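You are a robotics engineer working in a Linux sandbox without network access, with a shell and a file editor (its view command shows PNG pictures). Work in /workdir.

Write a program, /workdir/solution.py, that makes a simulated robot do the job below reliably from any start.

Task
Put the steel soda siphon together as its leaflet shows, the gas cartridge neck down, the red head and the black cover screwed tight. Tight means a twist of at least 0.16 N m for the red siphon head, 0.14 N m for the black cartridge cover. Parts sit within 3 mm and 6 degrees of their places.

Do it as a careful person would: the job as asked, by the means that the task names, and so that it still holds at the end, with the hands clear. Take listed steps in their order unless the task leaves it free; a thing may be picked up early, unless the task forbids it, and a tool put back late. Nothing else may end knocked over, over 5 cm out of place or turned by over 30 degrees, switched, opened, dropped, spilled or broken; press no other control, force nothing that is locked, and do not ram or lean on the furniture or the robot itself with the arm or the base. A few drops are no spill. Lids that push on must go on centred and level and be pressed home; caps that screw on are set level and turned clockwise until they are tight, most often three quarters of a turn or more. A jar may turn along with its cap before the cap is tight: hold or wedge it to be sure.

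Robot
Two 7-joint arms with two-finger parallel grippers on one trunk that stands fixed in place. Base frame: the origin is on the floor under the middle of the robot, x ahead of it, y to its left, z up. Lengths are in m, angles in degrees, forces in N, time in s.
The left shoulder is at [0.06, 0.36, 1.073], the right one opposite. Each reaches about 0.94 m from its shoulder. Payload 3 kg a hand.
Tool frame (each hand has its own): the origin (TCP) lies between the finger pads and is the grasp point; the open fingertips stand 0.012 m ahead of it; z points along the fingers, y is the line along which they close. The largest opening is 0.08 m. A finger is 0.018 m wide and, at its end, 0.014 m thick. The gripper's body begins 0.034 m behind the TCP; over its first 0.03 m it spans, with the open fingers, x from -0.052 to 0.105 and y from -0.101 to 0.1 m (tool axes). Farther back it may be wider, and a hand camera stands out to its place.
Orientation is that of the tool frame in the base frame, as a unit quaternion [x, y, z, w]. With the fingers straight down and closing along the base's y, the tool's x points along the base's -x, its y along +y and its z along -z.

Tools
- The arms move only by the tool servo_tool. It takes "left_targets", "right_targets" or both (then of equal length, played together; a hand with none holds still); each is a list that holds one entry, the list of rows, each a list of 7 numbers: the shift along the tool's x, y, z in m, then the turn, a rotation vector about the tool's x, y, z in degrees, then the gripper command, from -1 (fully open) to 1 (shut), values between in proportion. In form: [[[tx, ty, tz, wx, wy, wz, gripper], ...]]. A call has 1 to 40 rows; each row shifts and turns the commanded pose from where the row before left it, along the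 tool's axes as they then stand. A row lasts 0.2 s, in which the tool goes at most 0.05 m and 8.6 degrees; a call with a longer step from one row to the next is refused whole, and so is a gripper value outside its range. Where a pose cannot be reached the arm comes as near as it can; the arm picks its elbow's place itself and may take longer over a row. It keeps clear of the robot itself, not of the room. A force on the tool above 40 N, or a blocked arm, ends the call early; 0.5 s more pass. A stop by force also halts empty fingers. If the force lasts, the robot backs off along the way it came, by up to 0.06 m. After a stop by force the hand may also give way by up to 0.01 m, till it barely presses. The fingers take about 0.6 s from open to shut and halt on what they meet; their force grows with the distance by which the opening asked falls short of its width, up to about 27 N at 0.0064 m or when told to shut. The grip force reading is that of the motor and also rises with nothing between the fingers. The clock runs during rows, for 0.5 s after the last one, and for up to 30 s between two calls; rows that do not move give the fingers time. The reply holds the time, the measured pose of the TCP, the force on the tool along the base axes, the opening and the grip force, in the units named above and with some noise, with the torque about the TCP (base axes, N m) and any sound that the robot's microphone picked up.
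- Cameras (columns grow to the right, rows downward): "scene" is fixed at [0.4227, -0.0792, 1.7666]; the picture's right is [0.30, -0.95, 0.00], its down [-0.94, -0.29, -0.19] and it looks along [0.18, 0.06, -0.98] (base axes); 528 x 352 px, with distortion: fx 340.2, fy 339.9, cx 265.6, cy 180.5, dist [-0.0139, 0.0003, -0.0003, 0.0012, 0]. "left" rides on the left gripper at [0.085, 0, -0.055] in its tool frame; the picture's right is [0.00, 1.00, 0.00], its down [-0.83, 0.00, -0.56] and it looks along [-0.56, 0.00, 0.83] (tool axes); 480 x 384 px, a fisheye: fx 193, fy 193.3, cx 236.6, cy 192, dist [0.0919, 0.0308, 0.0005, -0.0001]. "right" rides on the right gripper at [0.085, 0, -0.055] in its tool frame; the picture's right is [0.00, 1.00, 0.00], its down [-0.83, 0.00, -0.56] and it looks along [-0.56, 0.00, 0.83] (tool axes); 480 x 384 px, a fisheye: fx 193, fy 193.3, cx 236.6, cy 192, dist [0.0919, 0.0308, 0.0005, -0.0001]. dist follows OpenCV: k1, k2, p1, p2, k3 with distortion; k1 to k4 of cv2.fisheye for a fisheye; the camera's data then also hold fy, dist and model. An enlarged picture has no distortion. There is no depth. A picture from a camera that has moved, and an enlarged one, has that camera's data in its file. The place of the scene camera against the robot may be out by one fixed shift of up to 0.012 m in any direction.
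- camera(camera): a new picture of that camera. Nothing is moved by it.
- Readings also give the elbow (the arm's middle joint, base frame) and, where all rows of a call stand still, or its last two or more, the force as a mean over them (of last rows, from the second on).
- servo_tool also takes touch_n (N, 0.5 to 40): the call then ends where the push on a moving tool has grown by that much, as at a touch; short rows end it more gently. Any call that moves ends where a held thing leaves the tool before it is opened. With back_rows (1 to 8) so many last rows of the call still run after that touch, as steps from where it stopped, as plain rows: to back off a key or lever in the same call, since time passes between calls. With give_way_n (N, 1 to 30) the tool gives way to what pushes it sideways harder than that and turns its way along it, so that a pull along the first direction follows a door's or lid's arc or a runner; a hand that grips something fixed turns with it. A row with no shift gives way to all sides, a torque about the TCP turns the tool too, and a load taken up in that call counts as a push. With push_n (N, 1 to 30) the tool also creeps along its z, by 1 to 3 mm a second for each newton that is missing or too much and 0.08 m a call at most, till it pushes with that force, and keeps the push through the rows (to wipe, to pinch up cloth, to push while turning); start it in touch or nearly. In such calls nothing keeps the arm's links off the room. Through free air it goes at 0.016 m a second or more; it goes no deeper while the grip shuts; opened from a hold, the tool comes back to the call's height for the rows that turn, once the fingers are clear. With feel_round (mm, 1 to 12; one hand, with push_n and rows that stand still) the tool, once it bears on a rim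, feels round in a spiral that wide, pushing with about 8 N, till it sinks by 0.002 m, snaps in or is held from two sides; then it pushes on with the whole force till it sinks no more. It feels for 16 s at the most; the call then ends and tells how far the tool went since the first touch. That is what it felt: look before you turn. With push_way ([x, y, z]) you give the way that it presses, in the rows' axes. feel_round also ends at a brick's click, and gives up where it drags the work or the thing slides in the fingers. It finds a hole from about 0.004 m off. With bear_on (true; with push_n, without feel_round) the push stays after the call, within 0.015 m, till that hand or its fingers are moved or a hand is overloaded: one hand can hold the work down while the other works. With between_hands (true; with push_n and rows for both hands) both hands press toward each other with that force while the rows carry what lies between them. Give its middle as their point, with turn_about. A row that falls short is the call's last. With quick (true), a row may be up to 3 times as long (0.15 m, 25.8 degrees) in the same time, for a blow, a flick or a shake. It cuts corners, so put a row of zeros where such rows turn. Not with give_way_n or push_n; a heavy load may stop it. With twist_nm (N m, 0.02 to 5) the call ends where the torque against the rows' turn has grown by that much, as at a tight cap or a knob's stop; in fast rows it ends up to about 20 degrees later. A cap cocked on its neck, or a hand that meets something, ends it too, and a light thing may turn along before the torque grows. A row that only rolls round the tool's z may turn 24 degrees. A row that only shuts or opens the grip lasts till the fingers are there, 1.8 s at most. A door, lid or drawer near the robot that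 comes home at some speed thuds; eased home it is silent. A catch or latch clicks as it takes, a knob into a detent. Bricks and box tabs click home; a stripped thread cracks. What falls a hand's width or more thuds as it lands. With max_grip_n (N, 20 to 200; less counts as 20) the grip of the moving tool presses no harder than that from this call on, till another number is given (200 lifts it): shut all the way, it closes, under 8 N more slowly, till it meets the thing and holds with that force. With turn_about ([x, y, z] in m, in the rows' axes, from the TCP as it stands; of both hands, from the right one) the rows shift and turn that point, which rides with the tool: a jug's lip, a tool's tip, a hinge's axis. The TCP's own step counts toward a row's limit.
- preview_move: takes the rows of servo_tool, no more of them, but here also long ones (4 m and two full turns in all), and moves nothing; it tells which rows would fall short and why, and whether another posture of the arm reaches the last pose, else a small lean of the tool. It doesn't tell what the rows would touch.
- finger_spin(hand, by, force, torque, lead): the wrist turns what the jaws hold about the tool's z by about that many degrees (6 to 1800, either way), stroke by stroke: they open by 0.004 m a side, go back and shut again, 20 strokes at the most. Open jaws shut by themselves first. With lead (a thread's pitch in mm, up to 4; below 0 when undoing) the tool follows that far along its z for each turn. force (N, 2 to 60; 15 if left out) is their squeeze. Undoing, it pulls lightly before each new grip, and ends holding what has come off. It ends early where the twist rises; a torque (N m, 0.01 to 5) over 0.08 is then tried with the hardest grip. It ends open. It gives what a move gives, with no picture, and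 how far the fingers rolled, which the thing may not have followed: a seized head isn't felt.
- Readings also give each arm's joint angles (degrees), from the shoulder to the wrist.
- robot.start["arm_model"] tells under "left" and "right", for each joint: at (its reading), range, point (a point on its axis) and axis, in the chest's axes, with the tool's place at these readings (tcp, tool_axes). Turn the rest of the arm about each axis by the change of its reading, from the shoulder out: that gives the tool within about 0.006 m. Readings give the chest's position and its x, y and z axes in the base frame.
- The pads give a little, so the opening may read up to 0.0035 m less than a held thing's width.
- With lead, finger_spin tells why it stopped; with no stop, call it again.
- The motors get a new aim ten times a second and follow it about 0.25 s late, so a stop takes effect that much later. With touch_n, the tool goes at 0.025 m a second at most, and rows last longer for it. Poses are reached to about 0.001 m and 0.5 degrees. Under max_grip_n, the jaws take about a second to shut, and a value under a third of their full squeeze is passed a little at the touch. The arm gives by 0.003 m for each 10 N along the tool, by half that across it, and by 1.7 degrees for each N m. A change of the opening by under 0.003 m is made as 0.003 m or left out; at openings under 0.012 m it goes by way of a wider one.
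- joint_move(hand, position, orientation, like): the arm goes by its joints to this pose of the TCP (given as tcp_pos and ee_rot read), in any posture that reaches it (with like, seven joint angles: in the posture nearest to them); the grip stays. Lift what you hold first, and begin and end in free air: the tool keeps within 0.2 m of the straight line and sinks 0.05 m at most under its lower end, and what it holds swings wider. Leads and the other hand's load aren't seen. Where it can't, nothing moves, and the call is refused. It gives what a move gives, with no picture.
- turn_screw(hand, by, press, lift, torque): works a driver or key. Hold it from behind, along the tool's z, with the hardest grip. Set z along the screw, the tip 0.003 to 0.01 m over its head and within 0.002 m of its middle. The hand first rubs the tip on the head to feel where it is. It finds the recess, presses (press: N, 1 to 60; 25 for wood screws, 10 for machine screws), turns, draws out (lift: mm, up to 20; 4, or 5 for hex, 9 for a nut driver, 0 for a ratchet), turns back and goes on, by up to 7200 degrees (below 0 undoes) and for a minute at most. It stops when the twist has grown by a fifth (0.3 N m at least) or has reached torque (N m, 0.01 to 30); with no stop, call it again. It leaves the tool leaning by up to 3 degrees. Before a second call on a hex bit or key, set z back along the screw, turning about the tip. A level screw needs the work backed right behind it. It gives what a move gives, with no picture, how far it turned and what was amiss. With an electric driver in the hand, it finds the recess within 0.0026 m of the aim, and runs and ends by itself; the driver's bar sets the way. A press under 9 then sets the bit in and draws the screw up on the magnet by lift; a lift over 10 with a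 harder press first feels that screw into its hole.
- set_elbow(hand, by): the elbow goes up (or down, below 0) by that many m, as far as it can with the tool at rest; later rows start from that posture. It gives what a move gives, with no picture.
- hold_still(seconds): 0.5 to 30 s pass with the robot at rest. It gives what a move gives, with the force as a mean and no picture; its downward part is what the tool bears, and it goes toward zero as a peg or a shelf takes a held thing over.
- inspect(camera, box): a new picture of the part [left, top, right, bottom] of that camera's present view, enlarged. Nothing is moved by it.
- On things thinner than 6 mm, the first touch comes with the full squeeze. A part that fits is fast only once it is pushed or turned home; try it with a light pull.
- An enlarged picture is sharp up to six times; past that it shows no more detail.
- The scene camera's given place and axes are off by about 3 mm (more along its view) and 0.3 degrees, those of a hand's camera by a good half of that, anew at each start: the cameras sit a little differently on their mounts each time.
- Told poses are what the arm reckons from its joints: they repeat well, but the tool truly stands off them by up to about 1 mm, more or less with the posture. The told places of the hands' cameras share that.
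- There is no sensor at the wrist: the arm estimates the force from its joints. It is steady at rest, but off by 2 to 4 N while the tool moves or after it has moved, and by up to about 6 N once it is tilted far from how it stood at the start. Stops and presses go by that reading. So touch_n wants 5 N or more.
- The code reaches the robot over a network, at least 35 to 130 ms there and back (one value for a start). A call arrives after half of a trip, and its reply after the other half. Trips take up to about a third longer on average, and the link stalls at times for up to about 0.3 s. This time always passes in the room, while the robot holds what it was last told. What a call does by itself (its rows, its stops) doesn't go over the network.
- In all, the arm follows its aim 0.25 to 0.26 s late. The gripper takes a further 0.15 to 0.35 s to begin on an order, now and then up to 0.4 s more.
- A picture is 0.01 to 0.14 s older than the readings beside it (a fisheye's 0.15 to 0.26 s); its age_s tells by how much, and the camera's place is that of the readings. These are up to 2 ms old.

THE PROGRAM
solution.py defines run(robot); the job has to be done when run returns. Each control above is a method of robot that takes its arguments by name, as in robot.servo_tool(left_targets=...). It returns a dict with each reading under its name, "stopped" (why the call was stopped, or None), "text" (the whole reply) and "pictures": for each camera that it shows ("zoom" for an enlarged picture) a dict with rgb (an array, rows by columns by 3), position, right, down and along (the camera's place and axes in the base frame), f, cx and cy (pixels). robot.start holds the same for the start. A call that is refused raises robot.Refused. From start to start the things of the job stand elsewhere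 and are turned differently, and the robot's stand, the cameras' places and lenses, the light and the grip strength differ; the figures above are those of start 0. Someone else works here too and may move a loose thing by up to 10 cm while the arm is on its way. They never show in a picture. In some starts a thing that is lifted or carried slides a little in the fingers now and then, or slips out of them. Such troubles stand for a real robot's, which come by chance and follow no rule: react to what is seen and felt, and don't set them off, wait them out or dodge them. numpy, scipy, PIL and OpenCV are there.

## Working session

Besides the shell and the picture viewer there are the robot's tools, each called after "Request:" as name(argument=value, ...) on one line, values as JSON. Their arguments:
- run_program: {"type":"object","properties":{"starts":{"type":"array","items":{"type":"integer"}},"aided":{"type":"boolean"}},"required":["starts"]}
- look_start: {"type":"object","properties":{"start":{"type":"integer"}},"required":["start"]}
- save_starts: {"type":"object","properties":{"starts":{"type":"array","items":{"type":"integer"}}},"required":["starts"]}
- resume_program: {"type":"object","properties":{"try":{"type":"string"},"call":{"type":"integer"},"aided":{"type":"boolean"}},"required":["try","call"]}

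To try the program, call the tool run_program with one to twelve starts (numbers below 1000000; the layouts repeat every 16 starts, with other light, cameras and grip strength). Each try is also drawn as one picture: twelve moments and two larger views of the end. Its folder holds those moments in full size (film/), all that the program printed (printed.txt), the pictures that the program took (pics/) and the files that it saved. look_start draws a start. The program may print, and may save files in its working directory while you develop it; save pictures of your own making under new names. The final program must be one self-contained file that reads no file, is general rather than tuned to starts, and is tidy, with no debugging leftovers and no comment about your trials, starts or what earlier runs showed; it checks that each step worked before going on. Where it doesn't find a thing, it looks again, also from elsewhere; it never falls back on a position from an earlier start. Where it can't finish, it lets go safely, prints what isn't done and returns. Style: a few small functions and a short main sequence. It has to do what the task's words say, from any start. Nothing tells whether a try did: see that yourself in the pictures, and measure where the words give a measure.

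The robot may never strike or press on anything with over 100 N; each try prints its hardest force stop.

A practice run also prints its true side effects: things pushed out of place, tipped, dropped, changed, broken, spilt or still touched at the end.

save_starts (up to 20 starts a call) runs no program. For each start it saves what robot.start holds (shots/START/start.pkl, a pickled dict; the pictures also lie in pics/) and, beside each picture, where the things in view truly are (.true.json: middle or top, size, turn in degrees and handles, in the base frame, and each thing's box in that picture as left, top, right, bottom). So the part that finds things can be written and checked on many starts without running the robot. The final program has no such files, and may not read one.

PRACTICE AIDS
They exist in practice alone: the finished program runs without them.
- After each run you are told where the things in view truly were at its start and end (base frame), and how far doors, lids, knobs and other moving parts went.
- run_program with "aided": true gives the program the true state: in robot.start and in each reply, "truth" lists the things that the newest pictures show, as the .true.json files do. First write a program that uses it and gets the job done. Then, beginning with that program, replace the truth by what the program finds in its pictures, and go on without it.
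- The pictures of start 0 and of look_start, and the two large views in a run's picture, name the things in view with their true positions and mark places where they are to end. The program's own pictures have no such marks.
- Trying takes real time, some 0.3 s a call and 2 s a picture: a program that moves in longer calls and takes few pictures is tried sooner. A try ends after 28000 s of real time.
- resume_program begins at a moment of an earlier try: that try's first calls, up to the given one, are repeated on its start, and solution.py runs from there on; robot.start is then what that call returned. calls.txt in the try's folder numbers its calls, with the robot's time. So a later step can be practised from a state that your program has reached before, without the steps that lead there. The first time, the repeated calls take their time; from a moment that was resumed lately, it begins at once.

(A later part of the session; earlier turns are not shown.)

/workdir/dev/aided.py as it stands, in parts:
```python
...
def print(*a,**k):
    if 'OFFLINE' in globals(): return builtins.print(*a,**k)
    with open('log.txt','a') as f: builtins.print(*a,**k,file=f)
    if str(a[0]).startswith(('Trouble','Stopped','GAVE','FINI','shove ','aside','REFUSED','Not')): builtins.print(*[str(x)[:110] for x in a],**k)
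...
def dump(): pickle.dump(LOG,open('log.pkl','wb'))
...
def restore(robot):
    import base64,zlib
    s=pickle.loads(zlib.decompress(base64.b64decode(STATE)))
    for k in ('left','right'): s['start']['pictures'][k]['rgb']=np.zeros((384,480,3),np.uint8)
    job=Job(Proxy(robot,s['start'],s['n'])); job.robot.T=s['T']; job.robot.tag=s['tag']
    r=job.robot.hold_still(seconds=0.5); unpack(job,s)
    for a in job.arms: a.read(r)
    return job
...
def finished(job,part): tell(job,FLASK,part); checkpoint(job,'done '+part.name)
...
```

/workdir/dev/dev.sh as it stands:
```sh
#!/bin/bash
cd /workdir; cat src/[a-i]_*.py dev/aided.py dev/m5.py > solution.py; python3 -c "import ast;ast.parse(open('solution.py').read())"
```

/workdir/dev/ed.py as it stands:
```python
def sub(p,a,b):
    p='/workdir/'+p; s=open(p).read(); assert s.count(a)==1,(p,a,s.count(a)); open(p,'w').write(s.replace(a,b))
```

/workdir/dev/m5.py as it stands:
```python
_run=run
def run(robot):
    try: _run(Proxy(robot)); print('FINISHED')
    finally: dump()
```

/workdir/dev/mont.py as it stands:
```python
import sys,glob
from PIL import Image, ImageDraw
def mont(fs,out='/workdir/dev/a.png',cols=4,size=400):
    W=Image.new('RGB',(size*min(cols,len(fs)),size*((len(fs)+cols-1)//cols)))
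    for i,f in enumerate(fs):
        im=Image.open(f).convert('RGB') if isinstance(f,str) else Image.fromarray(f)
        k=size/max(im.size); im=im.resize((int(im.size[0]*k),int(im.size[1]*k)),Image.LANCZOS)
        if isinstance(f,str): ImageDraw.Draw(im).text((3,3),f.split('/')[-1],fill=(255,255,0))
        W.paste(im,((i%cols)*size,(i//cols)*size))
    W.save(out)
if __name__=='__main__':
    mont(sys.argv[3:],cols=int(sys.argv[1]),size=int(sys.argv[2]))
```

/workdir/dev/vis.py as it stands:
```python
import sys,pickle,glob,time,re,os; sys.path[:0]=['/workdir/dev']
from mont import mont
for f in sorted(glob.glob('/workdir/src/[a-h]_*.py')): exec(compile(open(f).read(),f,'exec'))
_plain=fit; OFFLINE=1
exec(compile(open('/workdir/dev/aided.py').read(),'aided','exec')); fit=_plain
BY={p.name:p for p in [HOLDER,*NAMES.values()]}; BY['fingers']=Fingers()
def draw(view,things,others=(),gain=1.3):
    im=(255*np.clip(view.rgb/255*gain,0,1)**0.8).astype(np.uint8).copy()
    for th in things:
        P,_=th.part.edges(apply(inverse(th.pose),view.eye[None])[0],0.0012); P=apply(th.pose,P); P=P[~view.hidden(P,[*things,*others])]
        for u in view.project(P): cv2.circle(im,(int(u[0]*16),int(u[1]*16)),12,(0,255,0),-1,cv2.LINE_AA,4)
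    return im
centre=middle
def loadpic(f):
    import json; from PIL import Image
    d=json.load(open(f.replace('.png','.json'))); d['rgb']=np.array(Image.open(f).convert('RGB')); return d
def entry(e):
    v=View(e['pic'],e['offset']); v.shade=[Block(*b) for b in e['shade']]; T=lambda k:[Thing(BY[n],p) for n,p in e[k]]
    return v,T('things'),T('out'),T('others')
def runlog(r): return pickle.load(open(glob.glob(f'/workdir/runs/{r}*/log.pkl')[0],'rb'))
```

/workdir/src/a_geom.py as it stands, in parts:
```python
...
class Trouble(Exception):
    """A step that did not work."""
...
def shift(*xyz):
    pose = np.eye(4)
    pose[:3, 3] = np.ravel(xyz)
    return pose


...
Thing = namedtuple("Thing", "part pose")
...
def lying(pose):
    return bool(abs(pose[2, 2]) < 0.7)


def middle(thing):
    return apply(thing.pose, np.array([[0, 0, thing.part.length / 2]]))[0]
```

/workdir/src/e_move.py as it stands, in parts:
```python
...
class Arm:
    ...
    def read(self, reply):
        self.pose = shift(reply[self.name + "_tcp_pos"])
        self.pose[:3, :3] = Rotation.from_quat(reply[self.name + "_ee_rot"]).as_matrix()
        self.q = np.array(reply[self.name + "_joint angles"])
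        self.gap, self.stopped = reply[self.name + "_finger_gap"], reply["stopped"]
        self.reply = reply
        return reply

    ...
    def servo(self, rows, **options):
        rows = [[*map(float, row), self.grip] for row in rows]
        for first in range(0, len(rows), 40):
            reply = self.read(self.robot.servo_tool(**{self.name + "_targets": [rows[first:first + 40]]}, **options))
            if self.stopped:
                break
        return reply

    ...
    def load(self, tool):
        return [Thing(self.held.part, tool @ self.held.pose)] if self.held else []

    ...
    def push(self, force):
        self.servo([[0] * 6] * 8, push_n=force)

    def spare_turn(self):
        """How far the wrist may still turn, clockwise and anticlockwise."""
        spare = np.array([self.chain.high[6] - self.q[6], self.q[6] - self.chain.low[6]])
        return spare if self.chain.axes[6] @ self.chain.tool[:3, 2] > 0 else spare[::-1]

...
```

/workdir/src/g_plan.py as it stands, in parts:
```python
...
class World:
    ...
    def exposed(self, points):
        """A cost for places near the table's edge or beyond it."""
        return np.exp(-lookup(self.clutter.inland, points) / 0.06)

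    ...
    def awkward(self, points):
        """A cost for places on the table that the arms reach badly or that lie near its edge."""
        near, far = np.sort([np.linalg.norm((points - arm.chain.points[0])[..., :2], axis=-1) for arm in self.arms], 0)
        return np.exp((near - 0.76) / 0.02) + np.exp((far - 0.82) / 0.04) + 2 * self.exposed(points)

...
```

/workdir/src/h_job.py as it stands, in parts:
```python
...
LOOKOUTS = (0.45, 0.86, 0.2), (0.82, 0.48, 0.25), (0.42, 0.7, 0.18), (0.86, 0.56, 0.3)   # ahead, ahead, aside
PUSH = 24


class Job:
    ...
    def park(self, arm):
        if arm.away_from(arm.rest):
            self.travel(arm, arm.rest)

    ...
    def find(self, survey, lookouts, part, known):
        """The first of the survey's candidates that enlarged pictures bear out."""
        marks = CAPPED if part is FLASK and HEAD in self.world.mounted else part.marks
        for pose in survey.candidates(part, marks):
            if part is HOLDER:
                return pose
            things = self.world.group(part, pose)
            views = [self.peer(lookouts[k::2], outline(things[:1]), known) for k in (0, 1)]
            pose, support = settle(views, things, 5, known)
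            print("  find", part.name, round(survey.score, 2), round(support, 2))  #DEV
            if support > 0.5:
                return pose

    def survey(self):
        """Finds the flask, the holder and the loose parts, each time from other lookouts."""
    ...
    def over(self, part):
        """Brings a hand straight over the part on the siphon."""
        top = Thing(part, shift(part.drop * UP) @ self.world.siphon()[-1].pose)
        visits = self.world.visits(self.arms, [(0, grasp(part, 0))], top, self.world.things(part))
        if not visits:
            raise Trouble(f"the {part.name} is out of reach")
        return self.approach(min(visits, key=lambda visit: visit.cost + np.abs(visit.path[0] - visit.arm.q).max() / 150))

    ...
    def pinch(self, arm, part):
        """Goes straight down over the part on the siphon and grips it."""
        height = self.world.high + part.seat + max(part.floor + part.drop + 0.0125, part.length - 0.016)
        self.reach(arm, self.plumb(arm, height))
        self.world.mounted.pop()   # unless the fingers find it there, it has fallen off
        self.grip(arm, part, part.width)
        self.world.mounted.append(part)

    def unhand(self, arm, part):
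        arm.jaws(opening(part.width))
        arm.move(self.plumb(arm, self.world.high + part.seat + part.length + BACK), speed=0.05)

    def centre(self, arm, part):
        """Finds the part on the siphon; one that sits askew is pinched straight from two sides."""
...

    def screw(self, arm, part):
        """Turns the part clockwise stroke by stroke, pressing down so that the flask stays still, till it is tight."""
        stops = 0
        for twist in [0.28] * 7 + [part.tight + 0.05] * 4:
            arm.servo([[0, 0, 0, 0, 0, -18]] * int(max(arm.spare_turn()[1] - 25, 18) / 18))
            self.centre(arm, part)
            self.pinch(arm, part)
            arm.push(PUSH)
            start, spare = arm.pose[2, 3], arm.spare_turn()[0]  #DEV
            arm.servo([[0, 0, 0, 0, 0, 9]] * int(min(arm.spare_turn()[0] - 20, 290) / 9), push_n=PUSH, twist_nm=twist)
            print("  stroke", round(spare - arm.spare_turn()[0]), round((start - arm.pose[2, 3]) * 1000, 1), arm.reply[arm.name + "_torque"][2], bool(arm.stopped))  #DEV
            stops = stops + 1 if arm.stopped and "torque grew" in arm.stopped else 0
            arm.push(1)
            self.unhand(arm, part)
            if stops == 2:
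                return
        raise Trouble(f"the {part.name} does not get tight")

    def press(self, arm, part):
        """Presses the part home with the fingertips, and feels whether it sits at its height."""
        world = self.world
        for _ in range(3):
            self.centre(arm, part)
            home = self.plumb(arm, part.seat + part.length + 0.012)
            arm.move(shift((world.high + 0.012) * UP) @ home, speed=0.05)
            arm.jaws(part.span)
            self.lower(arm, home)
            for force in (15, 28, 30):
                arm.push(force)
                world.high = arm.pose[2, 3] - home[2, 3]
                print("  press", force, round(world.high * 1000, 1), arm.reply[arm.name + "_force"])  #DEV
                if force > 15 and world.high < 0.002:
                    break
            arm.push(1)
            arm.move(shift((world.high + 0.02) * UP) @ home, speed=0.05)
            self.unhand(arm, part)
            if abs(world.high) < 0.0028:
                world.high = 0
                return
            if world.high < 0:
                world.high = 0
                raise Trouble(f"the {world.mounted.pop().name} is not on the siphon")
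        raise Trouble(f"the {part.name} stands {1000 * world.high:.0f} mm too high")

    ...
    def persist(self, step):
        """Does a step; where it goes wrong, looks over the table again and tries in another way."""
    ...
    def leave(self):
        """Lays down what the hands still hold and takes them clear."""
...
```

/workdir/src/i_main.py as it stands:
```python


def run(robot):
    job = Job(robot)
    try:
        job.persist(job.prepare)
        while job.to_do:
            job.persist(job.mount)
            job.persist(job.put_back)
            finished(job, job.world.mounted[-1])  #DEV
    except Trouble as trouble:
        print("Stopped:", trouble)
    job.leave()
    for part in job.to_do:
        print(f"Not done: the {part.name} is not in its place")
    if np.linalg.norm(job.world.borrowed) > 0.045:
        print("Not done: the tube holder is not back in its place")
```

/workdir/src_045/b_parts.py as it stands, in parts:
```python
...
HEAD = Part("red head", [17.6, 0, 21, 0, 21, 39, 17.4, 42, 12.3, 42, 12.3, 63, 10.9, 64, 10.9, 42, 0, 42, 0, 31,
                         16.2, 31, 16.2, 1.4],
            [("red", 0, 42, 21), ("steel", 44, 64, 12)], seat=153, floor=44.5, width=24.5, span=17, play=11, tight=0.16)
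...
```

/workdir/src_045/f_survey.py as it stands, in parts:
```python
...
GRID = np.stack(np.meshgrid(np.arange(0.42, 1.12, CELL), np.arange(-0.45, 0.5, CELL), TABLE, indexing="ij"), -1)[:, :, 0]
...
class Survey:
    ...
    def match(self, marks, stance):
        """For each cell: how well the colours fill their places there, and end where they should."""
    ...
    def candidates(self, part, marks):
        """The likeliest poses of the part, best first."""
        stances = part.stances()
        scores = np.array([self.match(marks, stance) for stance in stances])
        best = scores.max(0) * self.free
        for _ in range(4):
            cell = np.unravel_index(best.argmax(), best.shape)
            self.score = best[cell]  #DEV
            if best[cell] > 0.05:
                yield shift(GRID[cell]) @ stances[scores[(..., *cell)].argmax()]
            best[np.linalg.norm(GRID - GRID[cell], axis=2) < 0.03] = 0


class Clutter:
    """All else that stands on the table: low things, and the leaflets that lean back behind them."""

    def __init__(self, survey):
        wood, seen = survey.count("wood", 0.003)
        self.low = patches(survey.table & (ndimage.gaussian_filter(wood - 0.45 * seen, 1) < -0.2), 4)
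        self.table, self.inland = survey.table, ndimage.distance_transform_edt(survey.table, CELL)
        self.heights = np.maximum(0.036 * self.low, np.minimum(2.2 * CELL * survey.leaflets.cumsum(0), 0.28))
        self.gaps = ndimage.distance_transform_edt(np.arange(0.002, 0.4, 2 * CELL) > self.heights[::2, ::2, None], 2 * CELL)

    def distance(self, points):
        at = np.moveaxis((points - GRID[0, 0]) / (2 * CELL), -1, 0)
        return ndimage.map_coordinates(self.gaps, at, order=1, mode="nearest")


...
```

```bash
cd /workdir; cat > dev/strokes.py <<'EOF'
import re,glob,sys
for f in sorted(sum([glob.glob(f'/workdir/runs/{r}_start*/log.txt') for r in sys.argv[1:]],[])):
    s=open(f).read(); out=f[14:25]
    for name in ('red head','black cover'):
        m=re.search(f'fetch {name} (l|r).*?@set {name}(.*?)(@done|$)',s,re.S)
        if not m: continue
        st=re.findall(r'stroke (-?\d+) (\S+) (\S+) (\w+)',m[2]); pr=re.findall(r'press \d+ (\S+)',m[2]); tr=re.findall(r'TRUE.*(?:d head| cover) \[[^\]]*, ([\d.]+)\]',m[2])
        out+=' | '+' '.join(f"{a}{'*' if d=='True' else ''}" for a,b,c,d in st)+f" ={sum(int(x[0]) for x in st)} T{st[-1][2] if st else ''} h{pr[-1] if pr else ''} {tr[-1][-3:] if tr else ''}"
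    print(out)
EOF
python3 dev/strokes.py 043 044 047 048; grep -n "torque" runs/048_start72/calls.txt | head -3; ls runs/048_start72
```

```text
043_start49 | 245 237 238 238 67* 149* =1174 T-0.08 h0.5 925 | 265 265 264 262 18* 23* =1097 T0.0 h0.7 984
043_start50 | 258 258 258 240 14* 20* =1048 T0.04 h0.8 925 | 269 268 268 266 20* 6* =1097 T-0.01 h0.9 984
043_start52 | 264 272 262 255* 29* =1082 T-0.09 h1.4 925 | 268 268 268 265* 13* =1082 T0.0 h1.4 984
043_start55 | 255 238 238 238 37* 47* =1053 T0.04 h-0.4 925 | 256 239 238 239 35* 32* =1039 T0.14 h0.5 984
043_start57 | 246 237 237 237 80* 36* =1073 T0.12 h0.6 925 | 266 265 265 260 41* 2* =1099 T-0.11 h0.6 984
043_start58 | 246 246 236 236 60* 45* =1069 T0.15 h0.2 925 | 251 250 258 258 26* 4* =1047 T0.03 h0.3 984
044_start59 | 255 35* 255 238 237 8* 17* =1045 T0.22 h0.0 925 | 240 249 249 249 53* 3* =1043 T0.23 h0.2 984
044_start60 | 253 236 28* 245 237 14* 131* =1144 T-0.09 h0.7 925 | 256 248 80* 249 205* 4* =1042 T-0.03 h0.9 984
044_start61
044_start62 | 252 236 237 245 22* 17* =1009 T0.08 h0.4 925
044_start63 | 244 73* 253 236 191* 36* =1033 T0.07 h0.4 925
044_start67 | 260 242 242 81* 236* =1061 T-0.05 h0.6 925 | 263 264 263 263 16* 18* =1087 T-0.08 h0.7 984
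044_start69 | 248 247 237 235 62* 28* =1057 T0.02 h0.7 925 | 247 238 238 247 67* 6* =1043 T-0.06 h0.6 984
044_start70 | 264 264 264 262 30* 16* =1100 T0.01 h1.3 925 | 276 267 268 268 45* 55* =1179 T0.14 h1.3 984
047_start61 | 203* 267 267 266 90* 50* =1143 T0.16 h0.3 925 | 269 270 269 270 37* 19* =1134 T0.23 h0.4 984
047_start62 | 253 236 237 237 49* 26* =1038 T-0.06 h0.4 925 | 24* 248 239 239 78* 227* =1055 T-0.03 h0.9 984
047_start63 | 243 235 235 235 113* 22* =1083 T-0.05 h0.5 925 | 255 239 247 95* 213* =1049 T-0.11 h0.5 984
047_start65 | 245 237 238 238 74* 19* =1051 T0.01 h0.3 925 | 265 265 264 262 8* 30* =1094 T0.03 h0.5 984
047_start72
047_start80 | 253 236 236 235 235 29* 18* =1242 T-0.06 h0.6 925 | 256 239 239 238 70* 16* =1058 T-0.03 h0.6 984
048_start66 | 257 39* 249 240 239 22* 19* =1065 T-0.07 h1.3 925 | 267 267 267 266 39* 11* =1117 T0.08 h0.6 984
048_start68 | 266 265 263 247* 25* =1066 T0.09 h0.5 925 | 279 270 270 270 21* 20* =1130 T-0.09 h0.4 984
048_start71 | 255 238 238 238 79* 17* =1065 T0.09 h0.2 925 | 257 239 239 239 63* 3* =1040 T0.01 h0.7 984
048_start72 | 237 237 237 237 60* 46* =1054 T-0.04 h0.4 925 | 256 240 216* 28* =740 T-0.08 h2.2 986
048_start73 | 20* 262 259 263 247* 29* =1080 T0.06 h0.6 925 | 266 18* 265 264 256* 21* =1090 T0.09 h0.6 984
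048_start74 | 246 246 237 63* 65* =857 T-0.05 h2.3 927 | 251 251 258 258 196* 4* =1218 T0.05 h1.1 984
048_start75 | 246 238 246 238 56* 22* =1046 T-0.01 h0.3 925 | 257 240 241 240 46* 16* =1040 T0.06 h0.6 984
048_start76 | 185* 245 237 238 107* 32* =1044 T-0.17 h0.4 925 | 256 173* 239 78* 248 48* 3* =1045 T-0.03 h0.3 984
calls.txt
film
film.png
log.pkl
log.txt
pics
printed.txt
solution.py
states.pkl
survey1.pkl
```

```bash
cd /workdir/dev; python3 - <<'EOF'
from vis import *
S=pickle.load(open('/workdir/runs/048_start74/states.pkl','rb')); print({k:np.round(s['places']['gasket'][:2,3],3) for k,s in S.items() if k.startswith('surv')})
for r in ('048_start73','047_start65'):
    L=runlog(r); print(r,[(i,round(float(l['support']),2),lying(l['things'][0][1]),np.round(middle(Thing(HEAD,l['things'][0][1]))[:2],3).tolist()) for i,l in enumerate(L) if l['things'][0][0]=='red head' and l['doubt'][0]==5][:4])
L=runlog('047_start63'); print([(i,round(float(l['support']),2),lying(l['things'][0][1]),np.round(l['things'][0][1][:2,3],2).tolist()) for i,l in enumerate(L) if l['things'][0][0]=='gas cartridge' and l['doubt'][0]==5][::2])
EOF
```

```text
{'survey1': array([0.63, 0.26]), 'survey2': array([0.62, 0.17])}
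048_start73 [(8, 0.24, True, [0.672, 0.015]), (9, 0.32, True, [0.672, 0.015]), (10, 0.19, True, [0.672, 0.015]), (11, 0.22, True, [0.672, 0.015])]
047_start65 [(8, 0.26, True, [0.63, 0.069]), (9, 0.32, True, [0.63, 0.069]), (10, 0.18, True, [0.63, 0.069]), (11, 0.26, True, [0.63, 0.069])]
[(22, 0.19, True, [0.85, 0.42]), (24, 0.22, True, [0.79, 0.43]), (26, 0.22, True, [0.5, 0.42]), (28, 0.25, True, [0.56, 0.42]), (30, 0.19, True, [0.55, 0.48]), (32, 0.23, True, [0.55, 0.41]), (34, 0.31, True, [0.84, 0.43]), (36, 0.3, True, [0.87, 0.49]), (58, 0.71, False, [0.85, 0.2])]
```

```bash
cd /workdir; cat > /tmp/e7.py <<'EOF'
import sys; sys.path.insert(0,'/workdir/dev')
from ed import sub
F,G,H,I='src/f_survey.py','src/g_plan.py','src/h_job.py','src/i_main.py'
s=open(F).read(); a=s.index('        """The likeliest poses of the part, best first."""'); b=s.index('\n\nclass Clutter')
open(F,'w').write(s[:a]+'''        """The likeliest upright and lying poses of the part, best first."""
        found = []
        for _, stances in itertools.groupby(part.stances(), lying):
            stances = list(stances)
            scores = np.array([self.match(marks, stance) for stance in stances])
            best = scores.max(0) * self.free
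            for _ in range(4):
                cell = np.unravel_index(best.argmax(), best.shape)
                found.append((best[cell], shift(GRID[cell]) @ stances[scores[(..., *cell)].argmax()]))
                best[np.linalg.norm(GRID - GRID[cell], axis=2) < 0.03] = 0
        return [pose for score, pose in sorted(found, key=lambda candidate: -candidate[0]) if score > 0.05]
'''+s[b:])
sub(H,'round(survey.score, 2), round(support, 2)','lying(pose), pose[:2, 3], round(support, 2)')
sub(G,'+ 2 * self.exposed(points)','+ 5 * self.exposed(points)')
s=open(H).read(); a=s.index('    def screw'); b=s.index('    def press')
open(H,'w').write(s[:a]+'''    def screw(self, arm, part):
        """Turns the part clockwise stroke by stroke, pressing down so that the flask stays still, till it is tight.

        The arm's torque reading is rough, so one stop proves nothing: it takes several in a row, at the thread's end.
        """
        stops = turned = 0
        for twist in [0.28] * 11 + [part.tight + 0.05] * 5:
            arm.servo([[0, 0, 0, 0, 0, -18]] * int(max(arm.spare_turn()[1] - 25, 18) / 18))
            self.centre(arm, part)
            self.pinch(arm, part)
            arm.push(PUSH)
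            spare = arm.spare_turn()[0]
            start = arm.pose[2, 3]  #DEV
            arm.servo([[0, 0, 0, 0, 0, 9]] * int(min(spare - 20, 290) / 9), push_n=PUSH, twist_nm=twist)
            print("  stroke", round(spare - arm.spare_turn()[0]), round((start - arm.pose[2, 3]) * 1000, 1), arm.reply[arm.name + "_torque"][2], bool(arm.stopped))  #DEV
            turned += spare - arm.spare_turn()[0]
            stops = stops + 1 if arm.stopped and "torque grew" in arm.stopped else 0
            arm.push(1)
            self.unhand(arm, part)
            if stops >= (3 if turned > THREAD else 6):
                return
        raise Trouble(f"the {part.name} does not get tight")

'''+s[b:])
sub(H,'PUSH = 24\n','PUSH = 24        # the force with which a part is pressed down while it is turned\nTHREAD = 1020    # the least turn with which the head and the cover get to the end of their threads\n')
EOF
python3 /tmp/e7.py; dev/dev.sh; cat dev/mkr.sh; cat dev/r11.py; grep -n "@" runs/048_start72/log.txt | tail -4
```

```text
#!/bin/bash
# mkr.sh run tag script
cd /workdir; cat src/[a-h]_*.py dev/aided.py > solution.py
python3 - "$1" "$2" >> solution.py <<'P'
import sys,pickle,glob,base64,zlib
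s=pickle.load(open(glob.glob(f'/workdir/runs/{sys.argv[1]}*/states.pkl')[0],'rb'))[sys.argv[2]]
s['tag']=sys.argv[2]
print('STATE=',base64.b64encode(zlib.compress(pickle.dumps(s)))); print('call',s['n'],file=sys.stderr)
P
cat "$3" >> solution.py
def run(robot):
    job=restore(robot)
    try:
        for part in ORDER[len(job.world.mounted)-(not job.robot.tag.startswith('done') and not job.robot.tag.startswith('survey')):]:
            job.persist(job.mount,part); job.persist(job.put_back); tell(job,FLASK,part); checkpoint(job,'done '+part.name)
        for a in job.arms: job.park(a)
        print('FINISHED')
    except Trouble as e: print('GAVE UP',e)
    finally: dump()
119:@set gas cartridge call 390
124:@done gas cartridge call 405
134:@set black cover call 437
152:@done black cover call 495
```

```bash
cd /workdir; cat > dev/r11.py <<'EOF'
def run(robot):
    job=restore(robot)
    try:
        while job.to_do:
            job.persist(job.mount); job.persist(job.put_back); finished(job,job.world.mounted[-1])
    except Trouble as e: print('Stopped',e)
    job.leave(); print('FINISHED'); dump()
EOF
cat > dev/r13.py <<'EOF'
def run(robot):
    job=restore(robot); part=job.to_do[0]
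    def yaws(tag):
        job.robot.camera(camera=arm.name); T=job.robot.T; f,h,c=[T[n]['yaw'] for n in ('steel siphon flask','red siphon head','black cartridge cover')]
        builtins.print(tag,'flask',f,'head-flask',(h-f)%360,'cover-head',(c-h)%360)
    arm=job.over(part); un=job.unhand
    def unhand(a,p): un(a,p); yaws('stroke')
    job.unhand=unhand; job.screw(arm,part); job.unhand=un
    for way,push in [(1,30),(1,30)]+[(-1,p) for p in (6,10,14,18,22,26)]:
        arm.servo([[0,0,0,0,0,15*np.sign(np.subtract(*arm.spare_turn()))]]*3)
        job.centre(arm,part); job.pinch(arm,part); arm.push(push)
        arm.servo([[0,0,0,0,0,3*way]]*12,push_n=push); t=arm.reply[arm.name+'_torque'][2]; arm.push(1); job.unhand(arm,part); yaws(f'test {way} {push} T{t}')
    job.park(arm)
EOF
dev/mkr.sh 048_start72 "set black cover" dev/r13.py
```

```text
call 437
```

Request:
resume_program(try="048_start72", call=437, aided=true)

```text
start 72: the program ran to its end; ended at 980 s after 184 calls; force stops 0; side effects: none; picture: runs/049_start72/film.png
truly, at the start (base frame, m): steel siphon flask middle [0.814, -0.147, 0.822], turned -171.0 degrees; white level sleeve middle [0.728, 0.085, 0.864], turned -125.0 degrees; blue riser tube middle [0.774, 0.054, 0.824], turned -125.0 degrees; siphon gasket middle [0.56, -0.157, 0.744], turned 108.0 degrees; brass gas valve middle [0.666, -0.045, 0.756], turned -84.0 degrees; gas cartridge middle [0.582, 0.065, 0.773], turned -132.0 degrees; red siphon head middle [0.602, -0.066, 0.76], turned -91.0 degrees; black cartridge cover middle [0.638, -0.226, 0.756], turned -92.0 degrees; cartridge holder middle [0.705, -0.215, 0.753], turned -90.0 degrees; empanada middle [0.647, 0.225, 0.759], turned -86.0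 degrees; empanada middle [0.73, 0.225, 0.759], turned -93.0 degrees; tube holder middle [0.751, 0.069, 0.81], turned -125.0 degrees; empanada box left front ear middle [0.596, 0.392, 0.741], turned to -0.0 degrees (shut 90.0, open 0.0); baking tray middle [0.725, 0.225, 0.745], turned -90.0 degrees
truly, at the end (base frame, m): steel siphon flask middle [0.767, -0.122, 0.822], turned 151.0 degrees; white level sleeve middle [0.767, -0.122, 0.889], turned 160.0 degrees; blue riser tube middle [0.767, -0.122, 0.857], turned 159.0 degrees; siphon gasket middle [0.768, -0.122, 0.92], turned 62.0 degrees; brass gas valve middle [0.767, -0.122, 0.951], turned -61.0 degrees; gas cartridge middle [0.767, -0.122, 0.98], turned -131.0 degrees; red siphon head middle [0.764, -0.121, 0.925], turned -23.0 degrees; black cartridge cover middle [0.767, -0.122, 0.985], turned -52.0 degrees; empanada box left front ear middle [0.596, 0.392, 0.741], turned to -0.0 degrees (shut 90.0, open 0.0); empanada box left side middle [0.596, 0.493, 0.741], turned to 0.0 degrees (shut 90.0, open 0.0)
truly, parts that move: empanada box left front ear turns from 90 (shut) to 0 (open) degrees: -0 at the start, -0 to -0 on the way, -0 at the end; empanada box inner wall turns from 90 (shut) to 0 (open) degrees: 0 at the start, 0 to 0 on the way, 0 at the end; empanada box wall top turns from 90 (shut) to 0 (open) degrees: -0 at the start, -0 to -0 on the way, -0 at the end; empanada box front wall turns from 90 (shut) to 0 (open) degrees: -0 at the start, -0 to -0 on the way, -0 at the end; empanada box left side turns from 90 (shut) to 0 (open) degrees: 0 at the start, 0 to 0 on the way, 0 at the end
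stroke flask 152.0 head-flask 186.0 cover-head 137.0
stroke flask 151.0 head-flask 185.0 cover-head 218.0
stroke flask 150.0 head-flask 186.0 cover-head 324.0
stroke flask 150.0 head-flask 186.0 cover-head 71.0
stroke flask 149.0 head-flask 186.0 cover-head 170.0
stroke flask 153.0 head-flask 186.0 cover-head 150.0
stroke flask 136.0 head-flask 186.0 cover-head 144.0
stroke flask 128.0 head-flask 186.0 cover-head 144.0
test 1 30 T0.52 flask 122.0 head-flask 186.0 cover-head 144.0
test 1 30 T-0.14 flask 122.0 head-flask 186.0 cover-head 144.0
test -1 6 T-0.31 flask 151.0 head-flask 185.0 cover-head 152.0
test -1 10 T-0.35 flask 151.0 head-flask 186.0 cover-head 187.0
test -1 14 T-0.2 flask 151.0 head-flask 186.0 cover-head 222.0
test -1 18 T-0.2 flask 151.0 head-flask 186.0 cover-head 258.0
test -1 22 T-0.15 flask 151.0 head-flask 186.0 cover-head 294.0
test -1 26 T-0.16 flask 151.0 head-flask 186.0 cover-head 331.0
```

```bash
cd /workdir; cat runs/04[3-9]_*/log.txt | grep SOUND | sed 's/SOUND [0-9]* //' | sort | uniq -c; dev/dev.sh
```

```text
     37 heard: thud
      6 heard: thud, thud
      1 heard: thud, thud, thud
```

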